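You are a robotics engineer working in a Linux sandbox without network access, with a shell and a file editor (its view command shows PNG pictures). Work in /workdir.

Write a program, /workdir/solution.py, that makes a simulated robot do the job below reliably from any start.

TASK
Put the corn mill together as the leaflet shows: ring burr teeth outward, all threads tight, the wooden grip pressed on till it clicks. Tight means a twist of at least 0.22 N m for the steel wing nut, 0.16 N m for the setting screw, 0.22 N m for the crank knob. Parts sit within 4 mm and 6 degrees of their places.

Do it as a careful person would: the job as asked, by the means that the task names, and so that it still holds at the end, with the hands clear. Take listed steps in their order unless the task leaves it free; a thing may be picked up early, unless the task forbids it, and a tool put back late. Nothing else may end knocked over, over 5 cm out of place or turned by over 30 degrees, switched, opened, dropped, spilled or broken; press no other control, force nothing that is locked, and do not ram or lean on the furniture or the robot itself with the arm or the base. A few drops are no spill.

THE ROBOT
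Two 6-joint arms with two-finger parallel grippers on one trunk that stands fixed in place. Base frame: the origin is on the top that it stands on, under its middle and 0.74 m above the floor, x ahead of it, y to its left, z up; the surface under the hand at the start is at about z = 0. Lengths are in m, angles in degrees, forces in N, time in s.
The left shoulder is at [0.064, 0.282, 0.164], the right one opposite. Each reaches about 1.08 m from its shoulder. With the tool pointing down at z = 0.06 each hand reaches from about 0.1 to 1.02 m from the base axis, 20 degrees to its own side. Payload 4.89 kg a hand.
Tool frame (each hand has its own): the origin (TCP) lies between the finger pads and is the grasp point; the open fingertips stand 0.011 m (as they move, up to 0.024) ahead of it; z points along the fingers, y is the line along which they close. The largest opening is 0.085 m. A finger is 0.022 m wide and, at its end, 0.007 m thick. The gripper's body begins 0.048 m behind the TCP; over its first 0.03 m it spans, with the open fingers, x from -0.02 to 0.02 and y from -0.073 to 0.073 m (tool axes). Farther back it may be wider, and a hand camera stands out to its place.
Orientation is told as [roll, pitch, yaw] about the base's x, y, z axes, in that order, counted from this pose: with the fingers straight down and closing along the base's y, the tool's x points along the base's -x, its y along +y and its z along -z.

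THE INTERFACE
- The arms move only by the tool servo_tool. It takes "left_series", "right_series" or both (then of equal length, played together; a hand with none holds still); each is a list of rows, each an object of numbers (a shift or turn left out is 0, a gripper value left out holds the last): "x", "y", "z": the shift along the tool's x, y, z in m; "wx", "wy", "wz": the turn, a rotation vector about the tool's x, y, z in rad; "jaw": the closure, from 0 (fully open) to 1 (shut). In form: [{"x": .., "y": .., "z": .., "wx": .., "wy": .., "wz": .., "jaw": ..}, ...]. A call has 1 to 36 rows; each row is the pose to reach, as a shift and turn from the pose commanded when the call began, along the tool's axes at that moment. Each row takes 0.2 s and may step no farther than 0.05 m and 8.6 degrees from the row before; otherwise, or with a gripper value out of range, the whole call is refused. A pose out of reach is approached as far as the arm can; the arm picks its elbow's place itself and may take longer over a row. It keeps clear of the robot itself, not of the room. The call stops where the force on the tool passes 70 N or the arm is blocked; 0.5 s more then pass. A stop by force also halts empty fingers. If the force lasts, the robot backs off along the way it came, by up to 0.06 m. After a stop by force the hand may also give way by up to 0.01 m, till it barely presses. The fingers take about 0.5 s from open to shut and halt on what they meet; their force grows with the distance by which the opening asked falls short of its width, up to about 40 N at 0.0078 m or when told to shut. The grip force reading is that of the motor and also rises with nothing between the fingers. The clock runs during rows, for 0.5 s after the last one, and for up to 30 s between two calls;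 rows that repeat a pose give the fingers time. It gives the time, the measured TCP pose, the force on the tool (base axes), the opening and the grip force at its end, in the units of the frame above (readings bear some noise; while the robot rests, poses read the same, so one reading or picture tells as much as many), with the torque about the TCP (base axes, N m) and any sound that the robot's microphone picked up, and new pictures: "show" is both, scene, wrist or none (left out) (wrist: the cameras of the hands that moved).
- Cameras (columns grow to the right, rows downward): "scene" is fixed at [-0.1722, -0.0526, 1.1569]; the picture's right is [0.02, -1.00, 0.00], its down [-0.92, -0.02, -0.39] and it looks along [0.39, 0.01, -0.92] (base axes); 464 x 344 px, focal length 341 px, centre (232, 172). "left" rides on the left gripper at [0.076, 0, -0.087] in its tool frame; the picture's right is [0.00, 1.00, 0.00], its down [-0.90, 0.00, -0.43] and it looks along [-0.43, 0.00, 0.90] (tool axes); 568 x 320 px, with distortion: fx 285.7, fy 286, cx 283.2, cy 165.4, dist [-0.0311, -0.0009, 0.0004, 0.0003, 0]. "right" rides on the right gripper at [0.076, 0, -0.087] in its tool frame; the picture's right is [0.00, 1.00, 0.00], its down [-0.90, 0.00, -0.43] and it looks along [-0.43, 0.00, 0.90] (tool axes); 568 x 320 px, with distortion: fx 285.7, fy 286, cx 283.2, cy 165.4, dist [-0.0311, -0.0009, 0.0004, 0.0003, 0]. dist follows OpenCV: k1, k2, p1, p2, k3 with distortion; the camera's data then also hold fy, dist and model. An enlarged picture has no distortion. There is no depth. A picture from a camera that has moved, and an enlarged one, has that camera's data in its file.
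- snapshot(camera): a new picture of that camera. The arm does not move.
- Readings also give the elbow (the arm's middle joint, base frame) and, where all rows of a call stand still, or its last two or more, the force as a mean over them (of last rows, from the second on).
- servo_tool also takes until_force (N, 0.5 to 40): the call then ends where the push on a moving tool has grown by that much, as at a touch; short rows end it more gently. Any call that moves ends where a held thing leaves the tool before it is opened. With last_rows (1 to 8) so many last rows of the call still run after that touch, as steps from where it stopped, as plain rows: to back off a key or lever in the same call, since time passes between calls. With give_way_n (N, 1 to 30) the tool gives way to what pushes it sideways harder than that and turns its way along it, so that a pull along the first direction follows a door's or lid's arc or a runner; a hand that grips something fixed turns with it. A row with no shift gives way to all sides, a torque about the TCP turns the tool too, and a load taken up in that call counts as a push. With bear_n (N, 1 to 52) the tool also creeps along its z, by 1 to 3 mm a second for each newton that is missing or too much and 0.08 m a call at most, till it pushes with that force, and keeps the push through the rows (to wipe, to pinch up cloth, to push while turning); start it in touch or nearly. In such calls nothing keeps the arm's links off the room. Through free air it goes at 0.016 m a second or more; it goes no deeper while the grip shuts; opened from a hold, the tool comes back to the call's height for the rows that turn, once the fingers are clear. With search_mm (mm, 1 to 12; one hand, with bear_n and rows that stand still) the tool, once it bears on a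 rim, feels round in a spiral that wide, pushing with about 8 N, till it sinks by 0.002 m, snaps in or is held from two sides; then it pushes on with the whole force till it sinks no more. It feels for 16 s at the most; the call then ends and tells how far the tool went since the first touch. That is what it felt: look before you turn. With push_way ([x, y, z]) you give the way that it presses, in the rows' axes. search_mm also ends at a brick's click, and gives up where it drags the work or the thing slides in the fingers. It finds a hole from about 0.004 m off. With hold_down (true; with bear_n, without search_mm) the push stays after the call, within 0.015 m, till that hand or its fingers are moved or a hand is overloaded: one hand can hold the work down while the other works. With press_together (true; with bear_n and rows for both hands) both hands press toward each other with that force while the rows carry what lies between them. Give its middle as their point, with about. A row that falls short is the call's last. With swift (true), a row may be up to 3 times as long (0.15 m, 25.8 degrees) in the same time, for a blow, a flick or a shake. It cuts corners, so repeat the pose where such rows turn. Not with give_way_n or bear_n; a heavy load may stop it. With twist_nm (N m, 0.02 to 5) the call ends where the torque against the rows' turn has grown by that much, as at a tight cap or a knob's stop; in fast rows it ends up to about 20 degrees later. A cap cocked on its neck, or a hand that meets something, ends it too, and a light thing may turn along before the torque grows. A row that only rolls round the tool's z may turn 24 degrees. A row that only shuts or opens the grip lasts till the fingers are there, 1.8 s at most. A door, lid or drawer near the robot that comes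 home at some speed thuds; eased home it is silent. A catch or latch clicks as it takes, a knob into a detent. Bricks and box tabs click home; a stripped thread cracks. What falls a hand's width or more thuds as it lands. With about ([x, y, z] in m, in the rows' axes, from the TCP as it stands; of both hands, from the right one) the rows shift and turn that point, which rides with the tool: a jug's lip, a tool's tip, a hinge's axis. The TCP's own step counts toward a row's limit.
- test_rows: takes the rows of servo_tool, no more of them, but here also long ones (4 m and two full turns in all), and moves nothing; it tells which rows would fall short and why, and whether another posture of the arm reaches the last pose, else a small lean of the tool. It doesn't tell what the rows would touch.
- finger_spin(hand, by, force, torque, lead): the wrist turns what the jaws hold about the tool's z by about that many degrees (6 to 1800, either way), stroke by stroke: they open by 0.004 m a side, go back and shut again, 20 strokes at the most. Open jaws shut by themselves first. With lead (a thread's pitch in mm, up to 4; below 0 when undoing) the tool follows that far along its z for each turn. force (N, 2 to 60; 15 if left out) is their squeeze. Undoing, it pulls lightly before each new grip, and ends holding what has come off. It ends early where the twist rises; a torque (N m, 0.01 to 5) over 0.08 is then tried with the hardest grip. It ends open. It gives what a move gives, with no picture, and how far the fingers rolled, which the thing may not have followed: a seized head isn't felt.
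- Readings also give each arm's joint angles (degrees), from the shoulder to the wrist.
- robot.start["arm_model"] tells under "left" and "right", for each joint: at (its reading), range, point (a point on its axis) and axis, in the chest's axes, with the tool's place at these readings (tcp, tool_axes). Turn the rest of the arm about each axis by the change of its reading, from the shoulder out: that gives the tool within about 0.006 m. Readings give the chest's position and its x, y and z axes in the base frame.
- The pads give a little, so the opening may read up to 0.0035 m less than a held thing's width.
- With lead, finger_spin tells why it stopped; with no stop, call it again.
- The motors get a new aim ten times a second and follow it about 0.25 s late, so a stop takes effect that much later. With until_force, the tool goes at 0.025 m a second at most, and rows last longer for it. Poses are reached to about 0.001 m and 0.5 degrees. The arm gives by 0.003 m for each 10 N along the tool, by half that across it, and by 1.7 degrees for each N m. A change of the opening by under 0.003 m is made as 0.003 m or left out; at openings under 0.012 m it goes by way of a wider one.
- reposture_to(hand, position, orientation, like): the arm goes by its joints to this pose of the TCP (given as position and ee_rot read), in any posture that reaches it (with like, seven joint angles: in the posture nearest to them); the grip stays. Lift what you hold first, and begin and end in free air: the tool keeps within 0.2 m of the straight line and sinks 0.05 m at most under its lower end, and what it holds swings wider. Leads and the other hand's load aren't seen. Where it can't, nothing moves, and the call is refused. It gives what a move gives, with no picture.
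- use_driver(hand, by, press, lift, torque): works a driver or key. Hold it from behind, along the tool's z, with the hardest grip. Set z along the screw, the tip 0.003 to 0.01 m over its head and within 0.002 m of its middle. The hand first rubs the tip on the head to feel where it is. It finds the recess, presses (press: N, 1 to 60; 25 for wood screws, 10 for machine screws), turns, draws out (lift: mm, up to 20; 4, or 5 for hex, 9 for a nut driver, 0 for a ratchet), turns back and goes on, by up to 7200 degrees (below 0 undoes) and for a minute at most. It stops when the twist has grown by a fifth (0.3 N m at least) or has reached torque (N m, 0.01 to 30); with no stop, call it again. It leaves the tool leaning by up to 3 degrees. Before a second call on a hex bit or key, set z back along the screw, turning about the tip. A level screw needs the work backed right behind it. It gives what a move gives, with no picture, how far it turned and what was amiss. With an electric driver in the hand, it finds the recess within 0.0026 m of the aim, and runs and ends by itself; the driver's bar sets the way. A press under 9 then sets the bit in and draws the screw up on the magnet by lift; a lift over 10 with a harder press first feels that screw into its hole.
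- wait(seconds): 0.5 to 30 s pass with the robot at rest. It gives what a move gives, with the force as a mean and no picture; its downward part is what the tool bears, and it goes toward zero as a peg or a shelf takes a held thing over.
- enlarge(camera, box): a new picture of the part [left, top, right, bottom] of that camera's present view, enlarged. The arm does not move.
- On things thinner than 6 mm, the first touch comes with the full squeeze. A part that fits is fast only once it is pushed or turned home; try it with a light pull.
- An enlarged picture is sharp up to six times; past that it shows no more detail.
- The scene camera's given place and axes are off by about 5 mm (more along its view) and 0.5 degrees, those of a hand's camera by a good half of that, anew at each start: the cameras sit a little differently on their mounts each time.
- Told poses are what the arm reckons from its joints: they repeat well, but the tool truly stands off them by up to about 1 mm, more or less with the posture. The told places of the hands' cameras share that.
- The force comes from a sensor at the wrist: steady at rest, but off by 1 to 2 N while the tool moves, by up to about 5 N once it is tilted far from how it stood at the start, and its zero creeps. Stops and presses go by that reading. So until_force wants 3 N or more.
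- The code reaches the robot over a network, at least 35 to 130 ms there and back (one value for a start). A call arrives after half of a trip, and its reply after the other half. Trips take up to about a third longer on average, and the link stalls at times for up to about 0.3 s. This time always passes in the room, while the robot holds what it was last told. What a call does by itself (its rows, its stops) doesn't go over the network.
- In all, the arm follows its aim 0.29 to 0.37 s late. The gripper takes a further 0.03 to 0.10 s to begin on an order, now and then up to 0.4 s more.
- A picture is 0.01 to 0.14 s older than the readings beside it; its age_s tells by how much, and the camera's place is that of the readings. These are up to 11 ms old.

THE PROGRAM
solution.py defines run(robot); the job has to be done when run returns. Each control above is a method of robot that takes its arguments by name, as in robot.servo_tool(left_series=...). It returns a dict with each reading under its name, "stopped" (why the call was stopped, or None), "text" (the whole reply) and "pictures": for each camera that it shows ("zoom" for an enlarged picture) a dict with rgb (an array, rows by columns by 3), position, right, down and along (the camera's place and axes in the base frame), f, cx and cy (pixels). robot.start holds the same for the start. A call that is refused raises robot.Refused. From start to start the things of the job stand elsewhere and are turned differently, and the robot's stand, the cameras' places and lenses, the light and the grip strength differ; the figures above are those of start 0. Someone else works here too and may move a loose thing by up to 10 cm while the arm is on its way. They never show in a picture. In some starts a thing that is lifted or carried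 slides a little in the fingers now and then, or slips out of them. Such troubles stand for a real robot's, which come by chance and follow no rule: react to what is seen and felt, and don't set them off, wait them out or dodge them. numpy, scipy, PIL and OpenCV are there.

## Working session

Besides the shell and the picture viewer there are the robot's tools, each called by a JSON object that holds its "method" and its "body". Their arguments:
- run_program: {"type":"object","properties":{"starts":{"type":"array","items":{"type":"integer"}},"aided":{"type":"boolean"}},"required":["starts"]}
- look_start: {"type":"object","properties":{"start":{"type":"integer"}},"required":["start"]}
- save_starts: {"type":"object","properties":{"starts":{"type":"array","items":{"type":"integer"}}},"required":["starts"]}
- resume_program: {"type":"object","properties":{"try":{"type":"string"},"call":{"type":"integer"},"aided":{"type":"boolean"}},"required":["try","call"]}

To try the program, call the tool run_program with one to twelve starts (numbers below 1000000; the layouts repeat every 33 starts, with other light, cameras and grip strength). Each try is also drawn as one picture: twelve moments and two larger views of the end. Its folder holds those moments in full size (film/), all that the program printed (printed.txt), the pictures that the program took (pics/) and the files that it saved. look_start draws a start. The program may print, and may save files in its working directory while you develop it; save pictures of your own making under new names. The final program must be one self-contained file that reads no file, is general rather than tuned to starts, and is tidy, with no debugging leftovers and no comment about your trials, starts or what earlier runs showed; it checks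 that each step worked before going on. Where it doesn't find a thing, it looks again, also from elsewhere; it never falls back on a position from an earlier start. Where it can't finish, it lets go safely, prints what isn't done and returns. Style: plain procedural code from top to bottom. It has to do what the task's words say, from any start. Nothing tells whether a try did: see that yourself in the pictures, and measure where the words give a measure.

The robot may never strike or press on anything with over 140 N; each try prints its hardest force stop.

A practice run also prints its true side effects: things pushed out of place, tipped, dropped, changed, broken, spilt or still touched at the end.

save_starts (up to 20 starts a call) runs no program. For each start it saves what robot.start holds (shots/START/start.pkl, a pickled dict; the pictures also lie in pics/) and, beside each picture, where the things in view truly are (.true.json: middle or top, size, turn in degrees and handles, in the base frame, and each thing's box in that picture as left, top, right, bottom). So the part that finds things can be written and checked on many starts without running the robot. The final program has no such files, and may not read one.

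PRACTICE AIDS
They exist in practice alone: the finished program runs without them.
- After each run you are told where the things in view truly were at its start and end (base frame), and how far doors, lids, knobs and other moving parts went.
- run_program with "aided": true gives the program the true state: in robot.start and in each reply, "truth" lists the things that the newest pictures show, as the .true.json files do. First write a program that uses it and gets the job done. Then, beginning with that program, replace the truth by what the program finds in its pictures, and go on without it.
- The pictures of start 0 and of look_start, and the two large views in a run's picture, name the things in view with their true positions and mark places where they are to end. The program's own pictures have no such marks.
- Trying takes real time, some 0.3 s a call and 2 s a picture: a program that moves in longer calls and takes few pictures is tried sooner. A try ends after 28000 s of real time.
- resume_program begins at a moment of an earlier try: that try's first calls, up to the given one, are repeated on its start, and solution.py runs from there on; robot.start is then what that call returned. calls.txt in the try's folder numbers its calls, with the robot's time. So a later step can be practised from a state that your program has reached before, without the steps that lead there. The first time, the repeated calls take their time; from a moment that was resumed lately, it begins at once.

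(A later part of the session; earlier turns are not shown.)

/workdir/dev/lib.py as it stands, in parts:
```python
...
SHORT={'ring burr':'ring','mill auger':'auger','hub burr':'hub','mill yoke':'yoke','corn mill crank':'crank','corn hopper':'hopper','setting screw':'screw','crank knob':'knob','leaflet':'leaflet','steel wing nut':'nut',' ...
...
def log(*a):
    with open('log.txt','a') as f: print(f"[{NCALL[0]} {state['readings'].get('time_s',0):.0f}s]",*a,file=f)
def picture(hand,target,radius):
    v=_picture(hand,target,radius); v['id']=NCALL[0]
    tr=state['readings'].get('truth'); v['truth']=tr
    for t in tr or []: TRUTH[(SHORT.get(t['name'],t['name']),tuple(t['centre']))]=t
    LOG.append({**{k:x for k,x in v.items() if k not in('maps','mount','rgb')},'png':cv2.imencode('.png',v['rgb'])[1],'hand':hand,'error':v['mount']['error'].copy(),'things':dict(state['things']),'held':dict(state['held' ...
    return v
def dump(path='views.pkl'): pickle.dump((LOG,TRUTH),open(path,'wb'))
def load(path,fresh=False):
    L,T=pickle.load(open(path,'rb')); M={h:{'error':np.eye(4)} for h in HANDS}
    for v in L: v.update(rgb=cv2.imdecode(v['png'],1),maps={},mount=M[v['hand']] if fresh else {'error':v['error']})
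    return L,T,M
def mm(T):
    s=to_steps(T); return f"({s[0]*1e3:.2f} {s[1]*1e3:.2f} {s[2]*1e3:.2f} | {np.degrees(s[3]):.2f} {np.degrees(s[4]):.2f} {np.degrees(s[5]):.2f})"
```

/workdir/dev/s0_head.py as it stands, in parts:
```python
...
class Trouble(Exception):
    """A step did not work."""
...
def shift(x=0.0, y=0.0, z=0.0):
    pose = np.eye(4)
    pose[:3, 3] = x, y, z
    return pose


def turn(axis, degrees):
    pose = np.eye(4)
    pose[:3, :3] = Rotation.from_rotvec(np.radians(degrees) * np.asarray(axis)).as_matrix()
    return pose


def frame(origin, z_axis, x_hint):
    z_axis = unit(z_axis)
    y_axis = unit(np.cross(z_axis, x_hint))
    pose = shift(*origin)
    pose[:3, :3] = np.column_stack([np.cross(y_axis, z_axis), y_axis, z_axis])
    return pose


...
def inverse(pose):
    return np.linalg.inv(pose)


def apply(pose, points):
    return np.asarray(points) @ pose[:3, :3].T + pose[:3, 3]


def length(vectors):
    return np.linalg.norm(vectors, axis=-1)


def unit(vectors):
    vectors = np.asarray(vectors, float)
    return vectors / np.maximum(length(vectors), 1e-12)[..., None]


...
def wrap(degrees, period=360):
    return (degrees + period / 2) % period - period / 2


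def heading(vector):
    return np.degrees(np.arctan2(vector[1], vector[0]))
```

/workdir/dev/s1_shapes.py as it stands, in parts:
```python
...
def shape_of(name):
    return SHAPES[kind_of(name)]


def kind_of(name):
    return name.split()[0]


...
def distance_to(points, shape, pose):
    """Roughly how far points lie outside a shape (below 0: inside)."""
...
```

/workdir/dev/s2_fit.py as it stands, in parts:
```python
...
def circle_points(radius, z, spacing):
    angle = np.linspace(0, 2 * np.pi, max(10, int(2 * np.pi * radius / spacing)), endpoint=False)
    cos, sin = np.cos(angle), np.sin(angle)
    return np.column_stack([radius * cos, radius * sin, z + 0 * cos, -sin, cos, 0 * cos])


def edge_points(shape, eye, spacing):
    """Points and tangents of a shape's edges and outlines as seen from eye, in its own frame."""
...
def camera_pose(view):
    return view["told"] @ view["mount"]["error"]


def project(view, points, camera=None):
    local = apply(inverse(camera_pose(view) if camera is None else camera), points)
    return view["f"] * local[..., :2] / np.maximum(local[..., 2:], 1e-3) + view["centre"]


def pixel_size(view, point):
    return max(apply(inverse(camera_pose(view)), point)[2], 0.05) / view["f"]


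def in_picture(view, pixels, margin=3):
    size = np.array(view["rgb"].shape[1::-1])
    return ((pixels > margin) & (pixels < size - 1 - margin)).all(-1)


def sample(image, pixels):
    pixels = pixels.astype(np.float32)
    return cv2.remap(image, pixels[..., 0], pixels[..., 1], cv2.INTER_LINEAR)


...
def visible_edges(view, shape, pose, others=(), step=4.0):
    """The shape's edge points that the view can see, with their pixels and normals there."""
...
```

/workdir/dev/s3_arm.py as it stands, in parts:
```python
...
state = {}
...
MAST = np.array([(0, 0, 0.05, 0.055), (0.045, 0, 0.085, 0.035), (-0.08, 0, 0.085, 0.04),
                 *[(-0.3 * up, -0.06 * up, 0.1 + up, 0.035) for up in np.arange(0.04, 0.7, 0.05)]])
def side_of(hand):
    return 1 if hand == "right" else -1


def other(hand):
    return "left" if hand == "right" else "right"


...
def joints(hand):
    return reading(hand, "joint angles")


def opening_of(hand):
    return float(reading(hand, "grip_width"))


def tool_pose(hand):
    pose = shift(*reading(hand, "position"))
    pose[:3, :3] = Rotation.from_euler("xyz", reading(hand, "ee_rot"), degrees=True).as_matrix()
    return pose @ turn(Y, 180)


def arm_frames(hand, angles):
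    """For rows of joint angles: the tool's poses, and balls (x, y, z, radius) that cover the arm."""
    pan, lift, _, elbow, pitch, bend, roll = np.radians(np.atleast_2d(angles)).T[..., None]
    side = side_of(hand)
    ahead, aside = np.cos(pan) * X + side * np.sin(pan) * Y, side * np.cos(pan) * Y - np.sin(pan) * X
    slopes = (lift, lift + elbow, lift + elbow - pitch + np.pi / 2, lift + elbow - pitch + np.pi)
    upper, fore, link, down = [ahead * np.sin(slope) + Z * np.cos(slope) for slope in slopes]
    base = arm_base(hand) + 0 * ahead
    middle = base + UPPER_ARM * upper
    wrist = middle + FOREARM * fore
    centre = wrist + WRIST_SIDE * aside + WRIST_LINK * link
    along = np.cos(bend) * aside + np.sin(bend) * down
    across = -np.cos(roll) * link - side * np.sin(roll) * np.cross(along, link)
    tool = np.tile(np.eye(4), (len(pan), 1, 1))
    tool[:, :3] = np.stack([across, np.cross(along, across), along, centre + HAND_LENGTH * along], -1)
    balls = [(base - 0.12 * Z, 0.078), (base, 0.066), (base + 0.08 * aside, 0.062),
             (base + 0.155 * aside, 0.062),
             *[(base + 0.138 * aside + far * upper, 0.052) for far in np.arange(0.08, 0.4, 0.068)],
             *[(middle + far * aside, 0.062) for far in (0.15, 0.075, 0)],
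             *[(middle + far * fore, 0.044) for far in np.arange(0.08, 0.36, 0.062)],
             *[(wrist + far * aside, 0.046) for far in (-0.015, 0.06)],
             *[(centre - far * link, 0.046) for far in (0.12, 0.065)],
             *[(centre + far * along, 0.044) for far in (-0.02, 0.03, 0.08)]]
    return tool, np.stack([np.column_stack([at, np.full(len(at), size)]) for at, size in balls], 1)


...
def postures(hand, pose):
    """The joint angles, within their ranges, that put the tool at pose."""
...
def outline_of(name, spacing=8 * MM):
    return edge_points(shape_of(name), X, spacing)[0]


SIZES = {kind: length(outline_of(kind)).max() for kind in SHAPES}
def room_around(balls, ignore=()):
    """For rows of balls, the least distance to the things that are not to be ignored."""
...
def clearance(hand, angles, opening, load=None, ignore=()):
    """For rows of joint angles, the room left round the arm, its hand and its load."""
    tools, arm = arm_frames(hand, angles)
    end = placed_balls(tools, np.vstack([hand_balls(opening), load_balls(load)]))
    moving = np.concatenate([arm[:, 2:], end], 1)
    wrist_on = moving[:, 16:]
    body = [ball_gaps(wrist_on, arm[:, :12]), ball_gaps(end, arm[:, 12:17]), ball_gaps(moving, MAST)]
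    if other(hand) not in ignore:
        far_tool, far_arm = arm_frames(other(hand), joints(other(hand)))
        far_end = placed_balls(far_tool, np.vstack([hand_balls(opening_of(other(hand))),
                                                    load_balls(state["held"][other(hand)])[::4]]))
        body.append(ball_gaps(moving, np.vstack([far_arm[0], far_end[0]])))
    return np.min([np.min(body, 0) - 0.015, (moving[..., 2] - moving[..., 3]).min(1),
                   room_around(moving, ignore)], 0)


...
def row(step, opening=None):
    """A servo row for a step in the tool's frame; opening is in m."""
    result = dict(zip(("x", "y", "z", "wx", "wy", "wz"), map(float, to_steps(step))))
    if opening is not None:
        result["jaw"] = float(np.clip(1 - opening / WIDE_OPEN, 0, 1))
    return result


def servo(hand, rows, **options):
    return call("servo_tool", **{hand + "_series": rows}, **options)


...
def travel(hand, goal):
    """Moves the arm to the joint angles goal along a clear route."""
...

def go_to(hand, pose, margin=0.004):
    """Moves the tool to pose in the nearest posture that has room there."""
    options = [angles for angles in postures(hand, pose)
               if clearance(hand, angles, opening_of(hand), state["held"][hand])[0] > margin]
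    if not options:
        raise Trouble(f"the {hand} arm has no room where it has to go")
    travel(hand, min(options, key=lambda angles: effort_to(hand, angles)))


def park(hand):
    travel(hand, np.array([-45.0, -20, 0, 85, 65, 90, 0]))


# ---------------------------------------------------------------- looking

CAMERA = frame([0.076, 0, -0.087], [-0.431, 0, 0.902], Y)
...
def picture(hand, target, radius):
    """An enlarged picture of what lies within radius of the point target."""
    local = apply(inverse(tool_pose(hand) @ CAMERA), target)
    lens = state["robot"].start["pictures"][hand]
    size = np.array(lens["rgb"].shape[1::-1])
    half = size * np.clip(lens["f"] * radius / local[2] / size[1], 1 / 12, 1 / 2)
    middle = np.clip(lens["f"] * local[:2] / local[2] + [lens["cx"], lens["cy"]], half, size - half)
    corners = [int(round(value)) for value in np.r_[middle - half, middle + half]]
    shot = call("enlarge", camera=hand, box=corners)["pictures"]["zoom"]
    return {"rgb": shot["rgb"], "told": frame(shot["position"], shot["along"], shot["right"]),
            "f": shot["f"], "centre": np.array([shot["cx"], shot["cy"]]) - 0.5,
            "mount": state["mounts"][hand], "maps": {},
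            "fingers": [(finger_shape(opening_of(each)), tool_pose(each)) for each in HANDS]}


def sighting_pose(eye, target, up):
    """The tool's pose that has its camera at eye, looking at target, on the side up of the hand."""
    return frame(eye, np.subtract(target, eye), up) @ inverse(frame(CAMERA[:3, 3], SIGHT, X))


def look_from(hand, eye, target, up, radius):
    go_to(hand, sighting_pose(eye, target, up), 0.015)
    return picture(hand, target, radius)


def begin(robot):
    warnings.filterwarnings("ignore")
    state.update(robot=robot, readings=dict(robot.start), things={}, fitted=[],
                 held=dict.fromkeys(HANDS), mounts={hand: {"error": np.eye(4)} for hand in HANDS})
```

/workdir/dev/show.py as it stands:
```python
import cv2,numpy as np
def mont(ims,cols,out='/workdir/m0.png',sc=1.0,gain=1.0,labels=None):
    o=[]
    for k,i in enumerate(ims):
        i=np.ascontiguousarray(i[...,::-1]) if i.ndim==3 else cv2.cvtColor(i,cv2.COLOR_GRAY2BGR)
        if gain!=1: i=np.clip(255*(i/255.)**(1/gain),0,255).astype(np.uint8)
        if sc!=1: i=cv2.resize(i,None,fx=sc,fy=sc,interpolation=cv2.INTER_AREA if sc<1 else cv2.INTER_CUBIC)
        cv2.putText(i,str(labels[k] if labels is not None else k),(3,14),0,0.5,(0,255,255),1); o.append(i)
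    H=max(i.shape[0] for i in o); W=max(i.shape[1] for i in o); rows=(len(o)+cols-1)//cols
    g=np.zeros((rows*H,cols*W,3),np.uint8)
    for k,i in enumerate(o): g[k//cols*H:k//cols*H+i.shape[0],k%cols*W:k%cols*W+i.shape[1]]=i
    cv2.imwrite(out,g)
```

```bash
cd /workdir
cd dev; cat > t_col.py <<'E'
from lib import *
import collections
S=collections.defaultdict(list)
for s in [*range(10),43,45,*range(47,53)]:
    L,T,M=load(f'/workdir/data/survey/{s}.pkl')
    for v in L:
        r,g,b=np.log(cv2.GaussianBlur(v['rgb'].astype(np.float32),(0,0),1)+8).transpose(2,0,1)
        F=np.dstack([r-g,b-g,g]); gr=F[...,0]+F[...,1]; m=np.median(F[gr<np.percentile(gr,60)],0); m=np.median(F[F[...,0]<np.percentile(F[...,0],70)],0)
        S['tableabs'].append(m[None]); F=F-m
        px=project(v,np.array([[x,y,0] for x in np.arange(.25,.5,.01) for y in np.arange(-.45,.5,.01)])); px=px[in_picture(v,px)]
        S['table'].append(sample(F,px[None])[0])
        for t in v['truth']:
            k=SHORT[t['name']]; c=np.array(t['centre']); rad={'ring':36,'hub':30,'hopper':45,'block':15,'knob':7,'nut':4,'screw':3,'leaflet':50}.get(k,5)*MM
            if k=='crank': c[2]=0.01
            if k=='hopper': c[2]=0.06
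            px=project(v,c+circle_points(rad,0,rad/3)[:,:3]); px=px[in_picture(v,px)]
            if len(px): S[k].append(sample(F,px[None])[0])
for k,x in S.items():
    x=np.vstack(x); print(k.ljust(9),*[np.round(np.percentile(x[:,i],[3,15,50,85,97]),2) for i in range(3)])
E
python t_col.py
```

```text
tableabs  [-0.2  -0.16 -0.12 -0.08 -0.06] [-0.33 -0.3  -0.27 -0.24 -0.2 ] [4.61 4.67 4.84 4.97 5.09]
table     [-0.04 -0.02  0.01  0.17  0.37] [-0.08 -0.03  0.01  0.07  0.16] [-0.75 -0.3  -0.03  0.09  0.25]
ring      [0.15 0.16 0.18 0.2  0.22] [0.1  0.13 0.15 0.17 0.18] [-0.56 -0.4  -0.15  0.11  0.23]
auger     [0.15 0.17 0.19 0.21 0.22] [0.05 0.09 0.14 0.17 0.19] [-0.93 -0.78 -0.5  -0.21 -0.08]
yoke      [0.43 0.77 0.97 1.13 1.31] [-0.09 -0.01  0.07  0.14  0.17] [-2.06 -1.52 -0.89 -0.53 -0.37]
screw     [0.04 0.2  0.41 0.52 0.57] [-0.92 -0.78 -0.5  -0.14  0.01] [-1.41 -0.98 -0.68 -0.22  0.16]
block     [0.34 0.35 0.37 0.39 0.4 ] [-0.19 -0.16 -0.15 -0.13 -0.11] [-0.01  0.02  0.07  0.13  0.17]
hub       [0.15 0.16 0.18 0.19 0.2 ] [0.12 0.13 0.15 0.16 0.18] [-0.66 -0.45 -0.21  0.03  0.19]
crank     [0.49 0.72 0.91 1.07 1.14] [-0.02  0.02  0.09  0.15  0.17] [-1.04 -0.9  -0.69 -0.41 -0.09]
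nut       [0.02 0.08 0.14 0.17 0.21] [0.   0.06 0.14 0.22 0.25] [-0.94 -0.53 -0.19  0.3   0.54]
knob      [0.03 0.12 0.18 0.21 0.25] [-0.06  0.05  0.14  0.19  0.21] [-1.7  -1.21 -0.86 -0.52 -0.24]
grip      [0.36 0.39 0.42 0.44 0.45] [-0.27 -0.24 -0.2  -0.16 -0.12] [-0.39 -0.17 -0.03  0.08  0.14]
hopper    [0.06 0.15 0.17 0.19 0.21] [-0.02  0.04  0.09  0.15  0.17] [-0.85 -0.71 -0.57 -0.34 -0.03]
leaflet   [0.16 0.18 0.18 0.25 0.42] [0.1  0.12 0.13 0.14 0.15] [-0.54 -0.29  0.39  0.5   0.51]
```

```bash
cd /workdir/dev; grep -n "auger" g_parts.py | head; cat > s4_find.py <<'E'
# ---------------------------------------------------------------- finding things on the table

# mean and spread of log red/green, log blue/green and log green, less those of the table
COLOURS = {"steel": ((0.18, 0.14, -0.1), (0.08, 0.15, 1.3)), "black": ((0.18, 0.15, -1.3), (0.15, 0.2, 0.5)),
           "red": ((1.0, 0.08, -0.8), (0.35, 0.2, 1.5)), "wood": ((0.4, -0.17, 0), (0.1, 0.13, 0.8)),
           "brass": ((0.45, -0.7, -0.5), (0.2, 0.3, 1.3)), "paper": ((0.18, 0.13, 0.5), (0.08, 0.12, 0.4))}
COLOUR_OF = {"yoke": "red", "crank": "red", "block": "wood", "grip": "wood", "screw": "brass",
             "knob": "black", "leaflet": "paper"}
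# the turn about its own z that leaves a thing looking the same (0: any)
PERIOD = {"ring": 0, "hub": 0, "hopper": 0, "grip": 0, "yoke": 180, "nut": 180, "screw": 180,
          "knob": 120, "block": 90, "auger": 90, "crank": 360, "mill": 360, "leaflet": 360}
LYING = frame((0, 0, 0), X, Z)
RESTING = {"mill": shift(z=AXIS_HEIGHT) @ LYING, "auger": shift(z=20 * MM) @ LYING @ turn(Z, 8.8),
           "grip": shift(z=14.5 * MM) @ LYING, "screw": shift(z=8.5 * MM) @ LYING @ turn(Z, 90)}
THINGS = ("mill", "leaflet", "hopper", "yoke", "crank", "block", "grip", "screw", "hub", "ring",
          "auger", "knob", "nut 1", "nut 2")
CELL = 2.5 * MM


def likeness(view, kind):
    """Per pixel, how well it matches the colour of this kind of thing."""
    colour = COLOUR_OF.get(kind, "steel")
    if colour not in view["maps"]:
        smooth = cv2.GaussianBlur(view["rgb"].astype(np.float32), (0, 0), 1.0)
        red, green, blue = np.log(smooth + 8).transpose(2, 0, 1)
        tones = np.dstack([red - green, blue - green, green])
        table = tones[..., 0] < np.percentile(tones[..., 0], 10) + 0.06
        mean, spread = COLOURS[colour]
        off = (tones - np.median(tones[table], axis=0) - mean) / spread
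        view["maps"][colour] = (1.4 * np.exp(-0.5 * (off ** 2).sum(2)) - 0.1).clip(0, 1).astype(np.float32)
    return view["maps"][colour]


def placed(names):
    return [(shape_of(name), state["things"][name]) for name in names if name in state["things"]]


def others_than(name):
    return placed(each for each in state["things"] if each != name)


def uncovered(view, things):
    """1 for the pixels that show neither the robot nor one of things."""
    mask = np.ones(view["rgb"].shape[:2], np.uint8)
    for shape, pose in [*view["fingers"], *things]:
        for solid in shape:
            points = apply(pose, edge_points([{**solid, "rims": (1, 1)}], X, 3 * MM)[0])
            pixels = project(view, points).clip(-9000, 9000).astype(np.int32)
            cv2.fillConvexPoly(mask, cv2.convexHull(pixels), 0)
    for ball in view["robot"]:
        if apply(inverse(camera_pose(view)), ball[:3])[2] > 0.1:
            cv2.circle(mask, project(view, ball[:3]).astype(int).tolist(),
                       int(ball[3] / pixel_size(view, ball[:3])), 0, -1)
    return cv2.erode(mask, np.ones((5, 5))).astype(np.float32)


def spread_out(points, count):
    return points[np.random.default_rng(0).permutation(len(points))[:count]]


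def probe_points(kind, resting):
    """Points in a thing that rests like this, and points just beside it."""
    edges = apply(resting, outline_of(kind, 2 * MM))
    low, high = edges.min(0), edges.max(0)
    step = max(1.5 * MM, (high - low).max() / 50)
    axes = [np.arange(a - 12 * MM, b + 12 * MM, step) for a, b in zip(low, high)]
    grid = np.stack(np.meshgrid(*axes, indexing="ij"), -1)
    away = distance_to(grid, SHAPES[kind], resting)
    top = (grid[..., 2] - 10 * (away >= 0) - 1000 * away.clip(0)).argmax(2)
    points = np.take_along_axis(grid, top[..., None, None], 2)[:, :, 0]
    nearest = away.min(2)
    return (spread_out(points[nearest < 0], 80),
            spread_out(points[(nearest > 3 * MM) & (nearest < 11 * MM)], 80))


def guesses(kind, views, resting, low, high, things):
    """Where between the corners low and high a thing that rests like this would match in colour."""
    pad = int(SIZES[kind] / CELL) + 8
    size = ((np.subtract(high, low)) / CELL).astype(int)
    masks = [uncovered(view, things) for view in views]
    layers = {}

    def layer(height):
        if height not in layers:
            total = np.zeros((*(size[::-1] + 2 * pad), 2), np.float32)
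            plane = np.array([[CELL, 0, low[0] - pad * CELL], [0, CELL, low[1] - pad * CELL],
                              [0, 0, height], [0, 0, 1]])
            for view, mask in zip(views, masks):
                lens = np.vstack([np.column_stack([view["f"] * np.eye(2), view["centre"]]), Z])
                total += cv2.warpPerspective(np.dstack([mask * (likeness(view, kind) - 0.5), mask]),
                                             lens @ inverse(camera_pose(view))[:3] @ plane,
                                             total.shape[1::-1], flags=cv2.WARP_INVERSE_MAP | cv2.INTER_LINEAR)
            layers[height] = total[..., 0] / np.maximum(total[..., 1], 1)
        return layers[height]

    def mean_at(points):
        cells = np.round(points[:, :2] / CELL).astype(int) + pad
        return sum(layer(round(z, 2))[y:y + size[1], x:x + size[0]]
                   for (x, y), z in zip(cells, points[:, 2])) / len(points)

    inside, beside = probe_points(kind, resting)
    period = PERIOD[kind] if abs(resting[2, 2]) > 0.99 else 360
    yaws = np.arange(0, max(period, 1), np.clip(0.6 / SIZES[kind], 6, 20))
    scores = np.array([mean_at(apply(turn(Z, yaw), inside)) - mean_at(apply(turn(Z, yaw), beside))
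                       for yaw in yaws])
    found = []
    for _ in range(4):
        index, y, x = np.unravel_index(scores.argmax(), scores.shape)
        found.append((scores[index, y, x],
                      shift(low[0] + x * CELL, low[1] + y * CELL) @ turn(Z, yaws[index]) @ resting))
        alike = np.abs(wrap(yaws - yaws[index], max(period, 1))) < max(period, 1) / 8
        scores[alike, max(y - 8, 0):y + 9, max(x - 8, 0):x + 9] = -1
    return [(score, pose) for score, pose in found if score > found[0][0] - 0.15]


def play_on_table(pose, slide, yaw, lift=1.0, tilt=1.0):
    upward = pose[2, :3] ** 2
    return np.r_[slide * (1 - upward) + lift * upward, yaw * upward + tilt * (1 - upward)]


def best_view(name, views, pose):
    def worth(view):
        seen = len(visible_edges(view, shape_of(name), pose, others_than(name))[0])
        return seen * unit(camera_pose(view)[:3, 3] - pose[:3, 3])[2] ** 2
    return max(views, key=worth)


def search(name, views, low=(-0.05, -0.62), high=(0.78, 0.68)):
    """The best match for a thing in these views: how sure it is (0 to 1) and its pose."""
    kind, things, found = kind_of(name), others_than(name), []
    for score, pose in guesses(kind, views, RESTING.get(kind, np.eye(4)), low, high, things):
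        near = [(shape, at) for shape, at in things if length(at[:2, 3] - pose[:2, 3]) < 0.2]
        pose, share = fit([best_view(name, views, pose)], shape_of(name), pose,
                          play_on_table(pose, 6, 12), near, 5.0)
        found.append((score * share, pose, score, share))
    return sorted(found, key=lambda match: -match[0])


E
python - <<'E'
import re
s=open('/workdir/dev/s3_arm.py').read()
s=s.replace("""(base, 0.066), (base + 0.08 * aside, 0.062),
             (base + 0.155 * aside, 0.062),""","""(base, 0.066), (base + 0.08 * aside, 0.075),
             (base + 0.14 * aside, 0.085),""")
s=s.replace("""            "mount": state["mounts"][hand], "maps": {},
""","""            "mount": state["mounts"][hand], "maps": {},
            "robot": np.vstack([MAST, *[arm_frames(each, joints(each))[1][0] for each in HANDS]]),
""")
open('/workdir/dev/s3_arm.py','w').write(s)
E
cat > t_find.py <<'E'
from lib import *
import sys,time
MID={'auger':(0,0,27.7),'grip':(0,0,35.5),'screw':(0,0,-4),'crank':(-46.5,0,0)}
for s in (sys.argv[1:] or [*range(10),43,45,*range(47,53)]):
    L,T,M=load(f'/workdir/data/survey/{s}.pkl'); state['things']={}; t0=time.time(); out=[]
    for v in L: v['robot']=np.vstack([MAST,*[arm_frames(h,v['joints'][h])[1][0] for h in HANDS]])
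    for n in THINGS:
        R=search(n,L); q,P,sc,sh=R[0]; k=kind_of(n); c=apply(P,np.array(MID.get(k,(0,0,0)))*MM)
        e=min([length(c[:2]-t['centre'][:2])*1e3 for (kk,_),t in T.items() if kk==k],default=-1)
        riv=max([r[0] for r in R[1:] if gap(r[1],P)[0]>0.02],default=0)
        if q>0.15: state['things'][n]=P
        out.append(f"{k[:3]} {sc*100:.0f}/{sh*100:.0f}"+(f"(r{riv/q*100:.0f})" if riv>0.8*q and n!='nut 1' else '')+(f" !{e:.0f}" if e>9 or (e<0 and k!='mill') else ''))
    P=state['things']['mill']; print(s,f"{time.time()-t0:.0f}s",np.round(P[:2,3]*1e3),round(heading(P[:3,2])+90),' '.join(out))
    pickle.dump(state['things'],open(f'/workdir/data/survey/{s}.things','wb'))
E
python t_find.py
```

```text
3:print(sorted({(t['name'][-5:],tuple(t['foot_top_z'])) for f in glob.glob('../shots/*/pics/*.true.json') for t in json.load(open(f))['things'] if t['name'] in('mill auger','setting screw')}))
33:def auger(tl,tr,s,sl,jr,jl,R,c0,cr,c1,c2,S,Sl): return [tube(-tl,-sl-3,tr,rims=(1,0)),box(-s,s,-s,s,-sl,-jl),tube(-jl,0,jr,rims=(1,0)),tube(0,c0,R-2,R),tube(c0,c1,cr,rims=(0,0)),tube(c1,c2,R),box(-S,S,-S,S,c2,Sl)]
34:do('auger',auger,dict(tl=67,tr=3.7,s=5.5,sl=47,jr=8,jl=36,R=20.5,c0=6,cr=13,c1=98,c2=103,S=7,Sl=121),frame([.503,-.059,.0205],R[:3,0],Z)@shift(z=-.028),[0.3,3,3,3,0,10])
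0 10s [344.  81.] 1 mil 64/88 lea 27/81 !-1 hop 82/94 yok 81/92 cra 67/94 blo 84/93 gri 88/84(r99) scr 40/72 hub 91/97 rin 84/95 aug 68/50 kno 64/84 nut 61/29 !348 nut 41/60
1 10s [363. -29.] 2 mil 76/77 lea 29/36(r90) !37 hop 87/96 yok 86/91 cra 86/89 blo 99/94 gri 94/94 scr 69/70 hub 90/89 rin 94/95 aug 79/52 kno 71/79 nut 81/83 nut 85/75
2 10s [368.  13.] -5 mil 66/83 lea 29/92 hop 84/96 yok 86/91 cra 74/93 blo 86/93 gri 84/95(r93) scr 70/75 hub 88/93 rin 93/94 aug 82/66 kno 92/80 nut 67/73 nut 70/68
3 10s [365.  97.] 0 mil 62/84 lea 27/99 !-1 hop 77/95 yok 89/94 cra 83/91 blo 81/92 gri 89/88(r92) scr 43/82 hub 95/96 rin 91/97 aug 71/58 kno 43/37(r86) !254 nut 68/38 !53 nut 53/51 !62
4 10s [338.  59.] -1 mil 69/80 lea 29/36(r98) !-1 hop 87/93 yok 87/94 cra 63/92 blo 82/94 !-1 gri 86/92(r81) scr 48/63 hub 89/97 rin 92/96 aug 74/54 kno 49/72 nut 74/71 nut 75/65
5 10s [335.  31.] -1 mil 69/79 lea 31/99 hop 84/96 yok 89/95 cra 86/87 blo 80/91 gri 91/89(r99) scr 68/81 hub 95/91 rin 87/96 aug 78/67 kno 83/78 nut 68/78 nut 73/72
6 10s [348. -43.] 0 mil 68/82 lea 33/97 hop 82/94 yok 88/92 cra 78/95 blo 93/96 !-1 gri 90/95(r80) scr 67/77 hub 94/85 rin 87/96 aug 77/62 kno 65/77 nut 72/80 nut 66/35
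7 9s [357. -35.] 1 mil 72/87 lea 30/43(r93) !49 hop 88/93 yok 94/92 cra 63/88 blo 99/95 !-1 gri 96/92(r88) scr 63/72 hub 95/96 rin 88/97 aug 81/69 kno 41/47(r87) !340 nut 75/68 nut 66/36 !121
8 9s [ 341. -130.] 7 mil 63/84 lea 26/53 !12 hop 86/90 yok 94/90 cra 80/86(r84) blo 92/96 !-1 gri 87/95(r86) scr 56/76 hub 91/98 rin 88/97 aug 84/63 kno 69/70 nut 66/75 nut 54/45 !242
9 8s [341. -20.] 7 mil 62/78 lea 32/99 hop 83/93 yok 87/91 cra 79/88 blo 98/90 gri 95/89(r94) scr 46/70 hub 91/89 rin 87/95 aug 72/52 kno 78/80 nut 68/79 nut 70/70
43 8s [343.  46.] -3 mil 69/79 lea 28/77 !-1 hop 90/93 yok 80/93 cra 78/89 blo 83/89 gri 79/89(r96) scr 54/68 hub 88/91 rin 80/96 aug 73/61 kno 42/74 nut 78/82 nut 78/74
45 9s [350. -60.] -2 mil 72/80 lea 41/97 hop 82/95 yok 90/89 cra 78/90 blo 91/95 !-1 gri 87/95(r84) scr 73/71 hub 95/90 rin 85/95 aug 75/60 kno 78/80 nut 67/71 nut 64/69
47 9s [338.  69.] -7 mil 66/76 lea 42/53(r95) !20 hop 89/94 yok 84/89 cra 58/92 blo 84/94 gri 83/94 scr 54/68 hub 94/94 rin 82/96 aug 74/62 kno 67/70 nut 68/73 nut 51/69
48 8s [310.  34.] 5 mil 69/76 lea 30/97 hop 77/95 yok 83/94 cra 78/87 blo 82/93 gri 96/97(r82) scr 54/63 hub 94/86 rin 89/97 aug 78/65 kno 74/75 nut 80/70 nut 61/74
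49 9s [337.  70.] 6 mil 67/83 lea 29/82 hop 78/96 yok 61/95 cra 80/83 blo 79/93 gri 89/89(r98) scr 69/73 hub 95/97 rin 90/97 aug 83/68 kno 42/49 !279 nut 64/40 !148 nut 58/75(r89)
50 9s [320.   8.] -1 mil 63/73 lea 34/93 hop 81/95 yok 96/92 cra 53/58 blo 92/80 !-1 gri 86/85(r95) scr 75/71 hub 94/87 rin 80/94 aug 77/63 kno 52/76 nut 70/69 nut 59/35(r85)
51 9s [345.  73.] 0 mil 67/83 lea 32/35 !-1 hop 91/94 yok 83/90 cra 82/82 blo 80/94 gri 78/96(r89) scr 48/66 hub 87/89 rin 70/92 aug 73/67 kno 60/75 !9 nut 72/75 nut 59/32(r95) !75
52 9s [348. -26.] 3 mil 67/83 lea 33/27(r91) !22 hop 71/94 yok 78/93 cra 80/94 blo 86/94 gri 93/86(r95) scr 36/36(r87) !435 hub 90/95 rin 92/96 aug 77/60 kno 82/77 nut 61/77 nut 50/35(r83) !364
```

```bash
cd /workdir/dev; cat > t_crop.py <<'E'
from lib import *
import sys
ims=[];lab=[]
for s in (0,3,6,7,8,49,50,51,52):
    L,T,M=load(f'/workdir/data/survey/{s}.pkl')
    for (k,_),t in T.items():
        if k in('knob','nut') or (k=='screw' and s>49):
            for v in L:
                u=project(v,np.array(t['centre']))
                if in_picture(v,u,8):
                    ims.append(cv2.getRectSubPix(v['rgb'],(56,56),tuple(map(float,u)))); lab.append(f'{s}{k[0]}')
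mont(ims,14,sc=1.8,labels=lab)
E
python t_crop.py
```

```text
(no output)
```

View /workdir/m0.png

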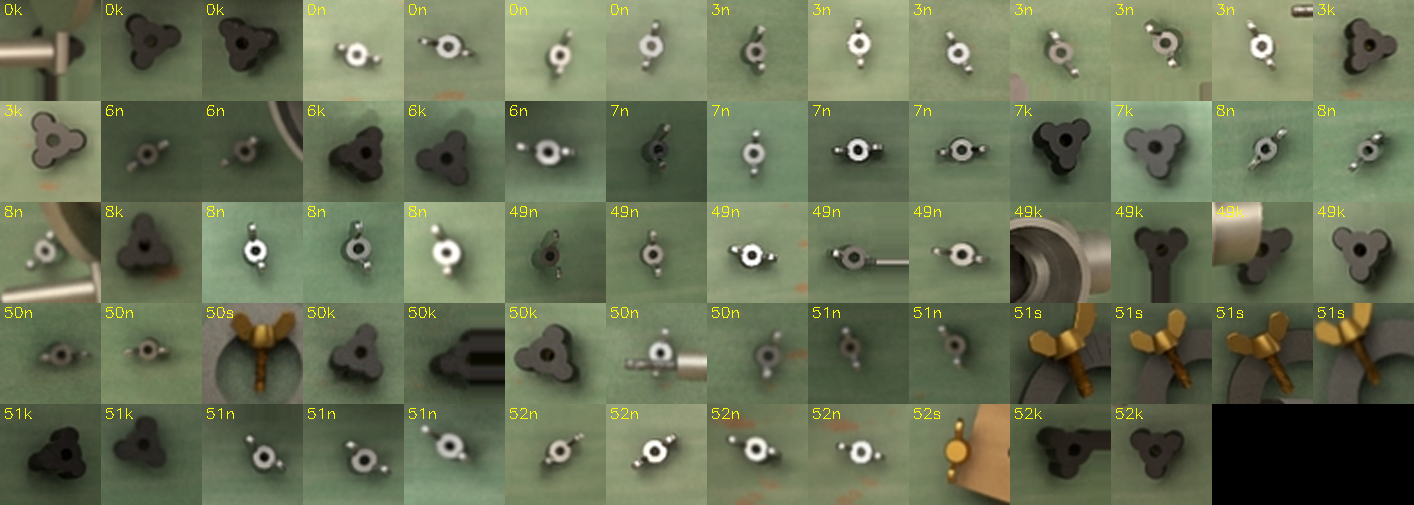

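```bash
cd /workdir/dev; python - <<'E'
s=open('s3_arm.py').read()
s=s.replace("""(base + 0.08 * aside, 0.075),
             (base + 0.14 * aside, 0.085),""","""(base + 0.08 * aside, 0.062),
             (base + 0.15 * aside, 0.062),""")
s=s.replace("""    return np.min([np.min(body, 0) - 0.015, (moving[..., 2] - moving[..., 3]).min(1),
                   room_around(moving, ignore)], 0)""","""    under_shoulder = room_around(arm[:, 2:4] + [0, 0, 0, 0.02], ignore)
    return np.min([np.min(body, 0) - 0.015, (moving[..., 2] - moving[..., 3]).min(1),
                   room_around(moving[:, 2:], ignore), 10 * under_shoulder], 0)""")
s=s.replace("""def park(hand):
    travel(hand, np.array([-45.0, -20, 0, 85, 65, 90, 0]))
""","""def park(hand):
    \"\"\"Raises the arm and swings it as far outward as its shoulder has room.\"\"\"
    rests = np.array([[pan, -20, 0, 85, 65, 90, 0] for pan in np.arange(25, -46, -5.0)])
    free = clearance(hand, rests, opening_of(hand), ignore=HANDS) > 0.012
    travel(hand, rests[max(0, np.argmin(np.r_[free, False]) - 1)])
""")
open('s3_arm.py','w').write(s)
s=open('s4_find.py').read()
s=s.replace('''COLOURS = {"steel": ((0.18, 0.14, -0.1), (0.08, 0.15, 1.3)), "black": ((0.18, 0.15, -1.3), (0.15, 0.2, 0.5)),''','''COLOURS = {"steel": ((0.19, 0.16, -0.4), (0.085, 0.16, 2.0)), "table": ((0, 0, 0), (0.06, 0.12, 1.5)),''')
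s=s.replace('''"knob": "black", "leaflet"''','''"leaflet"''')
s=s.replace('''def likeness(view, kind):
    """Per pixel, how well it matches the colour of this kind of thing."""
    colour = COLOUR_OF.get(kind, "steel")
''','''def likeness(view, colour):
    """Per pixel, how well it matches a colour (0 to 1)."""
''')
s=s.replace('''def placed(names):''','''def evidence(view, kind):
    """Per pixel, how much its colour speaks for this kind of thing (-0.5 to 0.5)."""
    if kind in COLOUR_OF and kind != "leaflet":
        return likeness(view, COLOUR_OF[kind]) - 0.5
    return (likeness(view, COLOUR_OF.get(kind, "steel")) - likeness(view, "table")) / 2


def placed(names):''')
s=s.replace("mask * (likeness(view, kind) - 0.5)","mask * evidence(view, kind)")
s=s.replace("for _ in range(4):\n        index","for _ in range(6):\n        index")
open('s4_find.py','w').write(s)
E
cat > s5_look.py <<'E'
# ---------------------------------------------------------------- looking round

# where a camera stands, and the place on the table that it looks at
LOOKOUTS = {"right": [((0.20, -0.17), (0.15, -0.27)), ((0.43, -0.30), (0.48, -0.33)), ((0.30, -0.06), (0.27, -0.02))],
            "left": [((0.20, 0.17), (0.15, 0.28)), ((0.40, 0.34), (0.44, 0.35)), ((0.42, 0.04), (0.49, -0.02))]}


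def look_out(hand, index):
    eye, target = LOOKOUTS[hand][index]
    return look_from(hand, (*eye, 0.55), (*target, 0), -X, 0.19)


def views_from(hand, sights, target, radius):
    """Pictures of target from those of the sights (eye, up) that the hand can get to."""
    views = []
    for eye, up in sights:
        if has_room(hand, sighting_pose(eye, target, up), 0.015):
            views.append(look_from(hand, eye, target, up, radius))
    return views


def note(name, views, least=0.2, **area):
    """Searches the views for a thing and notes where it is."""
    sureness, pose = search(name, views, **area)[0][:2]
    if sureness > least:
        state["things"][name] = pose
    return sureness > least


def calibrate(hand, views):
    """Fits the mill, and how the hand's camera sits on its mount, to these views and the earlier ones."""
    mount, mill = state["mounts"][hand], state["things"]["mill"]
    mount["views"] += views
    for reach in (6.0, 2.0):
        mill, share = fit(mount["views"], SHAPES["mill"], mill, play_on_table(mill, 5, 3, 1.0, 0.2),
                          placed(state["fitted"]), reach, [mount])
    if share < 0.5:
        raise Trouble("the mill is not where it seemed to be")
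    state["things"]["mill"] = mill


def survey():
    """Finds the mill and the things round it."""
    outermost_first = sorted(HANDS, key=lambda hand: -joints(hand)[0])
    views = [look_out(hand, 0) for hand in outermost_first]
    note("hopper", views, 0.4)
    for hand in HANDS:
        park(other(hand))
        views += [look_out(hand, 1), look_out(hand, 2)]
        if "mill" not in state["things"] and not note("mill", views):
            raise Trouble("the mill is not to be seen")
        middle = apply(state["things"]["mill"], (-0.02, 0, -0.03))
        inward = side_of(hand) * Y
        above = [(middle + (0.03, 0, 0.38), -X), (middle + 0.36 * Z - 0.05 * inward - 0.09 * X, inward - 0.3 * X),
                 (middle + 0.34 * Z - 0.2 * inward, -inward), (middle + 0.28 * Z - 0.22 * inward, Z)]
        close = views_from(hand, above, middle, 0.11)
        calibrate(hand, close)
        views += close
    for name in THINGS[1:]:
        note(name, views)
    return views


E
python - <<'E'
s=open('/workdir/dev/s3_arm.py').read()
s=s.replace('''def go_to(hand, pose, margin=0.004):
    """Moves the tool to pose in the nearest posture that has room there."""
    options = [angles for angles in postures(hand, pose)
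               if clearance(hand, angles, opening_of(hand), state["held"][hand])[0] > margin]
''','''def has_room(hand, pose, margin):
    """The postures in which the arm has room with its tool at pose."""
    return [angles for angles in postures(hand, pose)
            if clearance(hand, angles, opening_of(hand), state["held"][hand])[0] > margin]


def go_to(hand, pose, margin=0.004):
    """Moves the tool to pose in the nearest posture that has room there."""
    options = has_room(hand, pose, margin)
''')
s=s.replace('''{"error": np.eye(4)} for hand''','''{"error": np.eye(4), "views": []} for hand''')
open('/workdir/dev/s3_arm.py','w').write(s)
E
cat >> lib.py <<'E'
MID={'auger':(0,0,27.7),'grip':(0,0,35.5),'screw':(0,0,-4),'crank':(-46.5,0,30),'ring':(0,0,4.6),'hub':(0,0,14.5),'yoke':(0,0,9.5),'nut':(0,0,9),'knob':(0,0,10),'hopper':(0,0,45),'block':(0,0,18),'leaflet':(0,0,133)}
def check_things():
    out=[]
    for n in THINGS[1:]:
        if n not in state['things']: out.append(n+' MISSING'); continue
        k=kind_of(n); c=apply(state['things'][n],np.array(MID[k])*MM)
        e=min([length(c[:2]-t['centre'][:2])*1e3 for (kk,_),t in TRUTH.items() if kk==k],default=-1); out.append(f'{k[:3]} {e:.0f}')
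    log('found',' '.join(out))
E
cd ..; cat > solution.py <<'E'
import sys; sys.path.insert(0,'/workdir/dev')
from lib import *
def run(robot):
    begin(robot)
    try:
        survey(); check_things()
        for h in HANDS: log(h,mm(state['mounts'][h]['error']))
        if robot.start['right_position'][0]!=0.4697: return
        for h in ('right','left'):
            park(other(h))
            M=state['things']['mill']
            A=M@(shift(z=0.16)@turn(X,180) if h=='right' else shift(z=-0.22))
            V=[]
            for roll in (-90,90,0):
                go_to(h,A@turn(Z,roll)); V.append(picture(h,apply(M,(0,0,0.02 if h=='right' else -0.1)),0.1)); log(joints(h))
            calibrate(h,V); log(h,mm(state['mounts'][h]['error']),mm(inverse(M)@state['things']['mill']))
            P,sh=fit(V,SHAPES['mill'],state['things']['mill'],[2,2,2,.3,.3,.3]); log('own',mm(inverse(M)@P),sh)
            A=tool_pose(h); cmd=np.eye(4)
            def mv(tag,T,n=2):
                nonlocal cmd
                servo(h,[row(T)]*n); cmd=cmd@T; log(tag,'cmd',mm(cmd),'err',mm(inverse(A@cmd)@tool_pose(h)))
            for k in range(3): mv('zero',np.eye(4))
            mv('long',np.eye(4),10)
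            for ax in (X,Y):
                for d in (.3,.3,.3,-.3,-.3,-.3): mv('step',shift(*(ax*d*MM)))
            for d in (10,-10,10,10,-10,-10): mv('z',shift(z=d*MM))
            for d in (10,10,-10,-10):
                servo(h,[row(shift(z=d*MM*i/10)) for i in range(1,11)]); cmd=cmd@shift(z=d*MM); log('slow',mm(cmd),mm(inverse(A@cmd)@tool_pose(h)))
    finally: dump()
E
```

```text
(no output)
```

{"method": "run_program", "body": {"starts": [0,46], "aided": true}}

```text
start 0: the program ran to its end; ended at 192 s after 99 calls; force stops 0; side effects: none; picture: runs/012_start0/film.png
truly, at the start (base frame, m): ring burr middle [0.256, -0.049, 0.005], turned 62.0 degrees; mill auger middle [0.503, -0.059, 0.02], turned -3.0 degrees; hub burr middle [0.09, -0.17, 0.015], turned 20.0 degrees; mill yoke middle [0.395, -0.14, 0.01], turned 33.0 degrees; corn mill crank middle [0.211, 0.255, 0.03], turned 57.0 degrees; corn hopper middle [0.529, 0.355, 0.045], turned 99.0 degrees; setting screw middle [0.376, -0.384, 0.009], turned -38.0 degrees; crank knob middle [0.445, 0.133, 0.01], turned -18.0 degrees; leaflet middle [0.689, -0.144, 0.133], turned -86.0 degrees
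truly, at the end (base frame, m): ring burr middle [0.256, -0.049, 0.005], turned 62.0 degrees; mill auger middle [0.503, -0.059, 0.02], turned -3.0 degrees; hub burr middle [0.09, -0.17, 0.015], turned 20.0 degrees; mill yoke middle [0.395, -0.14, 0.01], turned 33.0 degrees; corn mill crank middle [0.211, 0.255, 0.03], turned 57.0 degrees; corn hopper middle [0.529, 0.355, 0.045], turned 99.0 degrees; steel wing nut middle [0.232, 0.05, 0.009], turned 72.0 degrees; steel wing nut middle [0.178, 0.132, 0.009], turned 166.0 degrees; setting screw middle [0.376, -0.384, 0.009], turned -38.0 degrees; crank knob middle [0.445, 0.133, 0.01], turned -18.0 degrees

start 46: the program ran to its end; ended at 58 s after 29 calls; force stops 0; side effects: none; picture: runs/012_start46/film.png
truly, at the start (base frame, m): ring burr middle [0.16, -0.107, 0.005], turned 124.0 degrees; mill auger middle [0.44, -0.288, 0.02], turned -4.0 degrees; hub burr middle [0.216, -0.355, 0.015], turned 0.0 degrees; mill yoke middle [0.345, -0.205, 0.01], turned 27.0 degrees; corn mill crank middle [0.489, 0.086, 0.03], turned 67.0 degrees; corn hopper middle [0.21, 0.311, 0.045], turned 71.0 degrees; steel wing nut middle [0.135, 0.025, 0.009], turned -106.0 degrees; setting screw middle [0.081, -0.237, 0.009], turned 97.0 degrees; crank knob middle [0.128, 0.09, 0.01], turned 75.0 degrees; crank grip middle [0.206, 0.102, 0.015], turned 77.0 degrees; leaflet middle [0.608, -0.301, 0.133], turned -85.0 degrees; screw block middle [0.32, -0.407, 0.018], turned -91.0 degrees
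truly, at the end (base frame, m): ring burr middle [0.16, -0.107, 0.005], turned 124.0 degrees; mill auger middle [0.44, -0.288, 0.02], turned -4.0 degrees; hub burr middle [0.216, -0.355, 0.015], turned 0.0 degrees; mill yoke middle [0.345, -0.205, 0.01], turned 27.0 degrees; corn mill crank middle [0.489, 0.086, 0.03], turned 67.0 degrees; corn hopper middle [0.21, 0.311, 0.045], turned 71.0 degrees; steel wing nut middle [0.202, 0.041, 0.009], turned 4.0 degrees; steel wing nut middle [0.135, 0.025, 0.009], turned -106.0 degrees; setting screw middle [0.081, -0.237, 0.009], turned 97.0 degrees; crank knob middle [0.128, 0.09, 0.01], turned 75.0 degrees; crank grip middle [0.206, 0.102, 0.015], turned 77.0 degrees; screw block middle [0.32, -0.407, 0.018], turned -91.0 degrees; leaflet middle [0.608, -0.301, 0.133], turned -85.0 degrees
```

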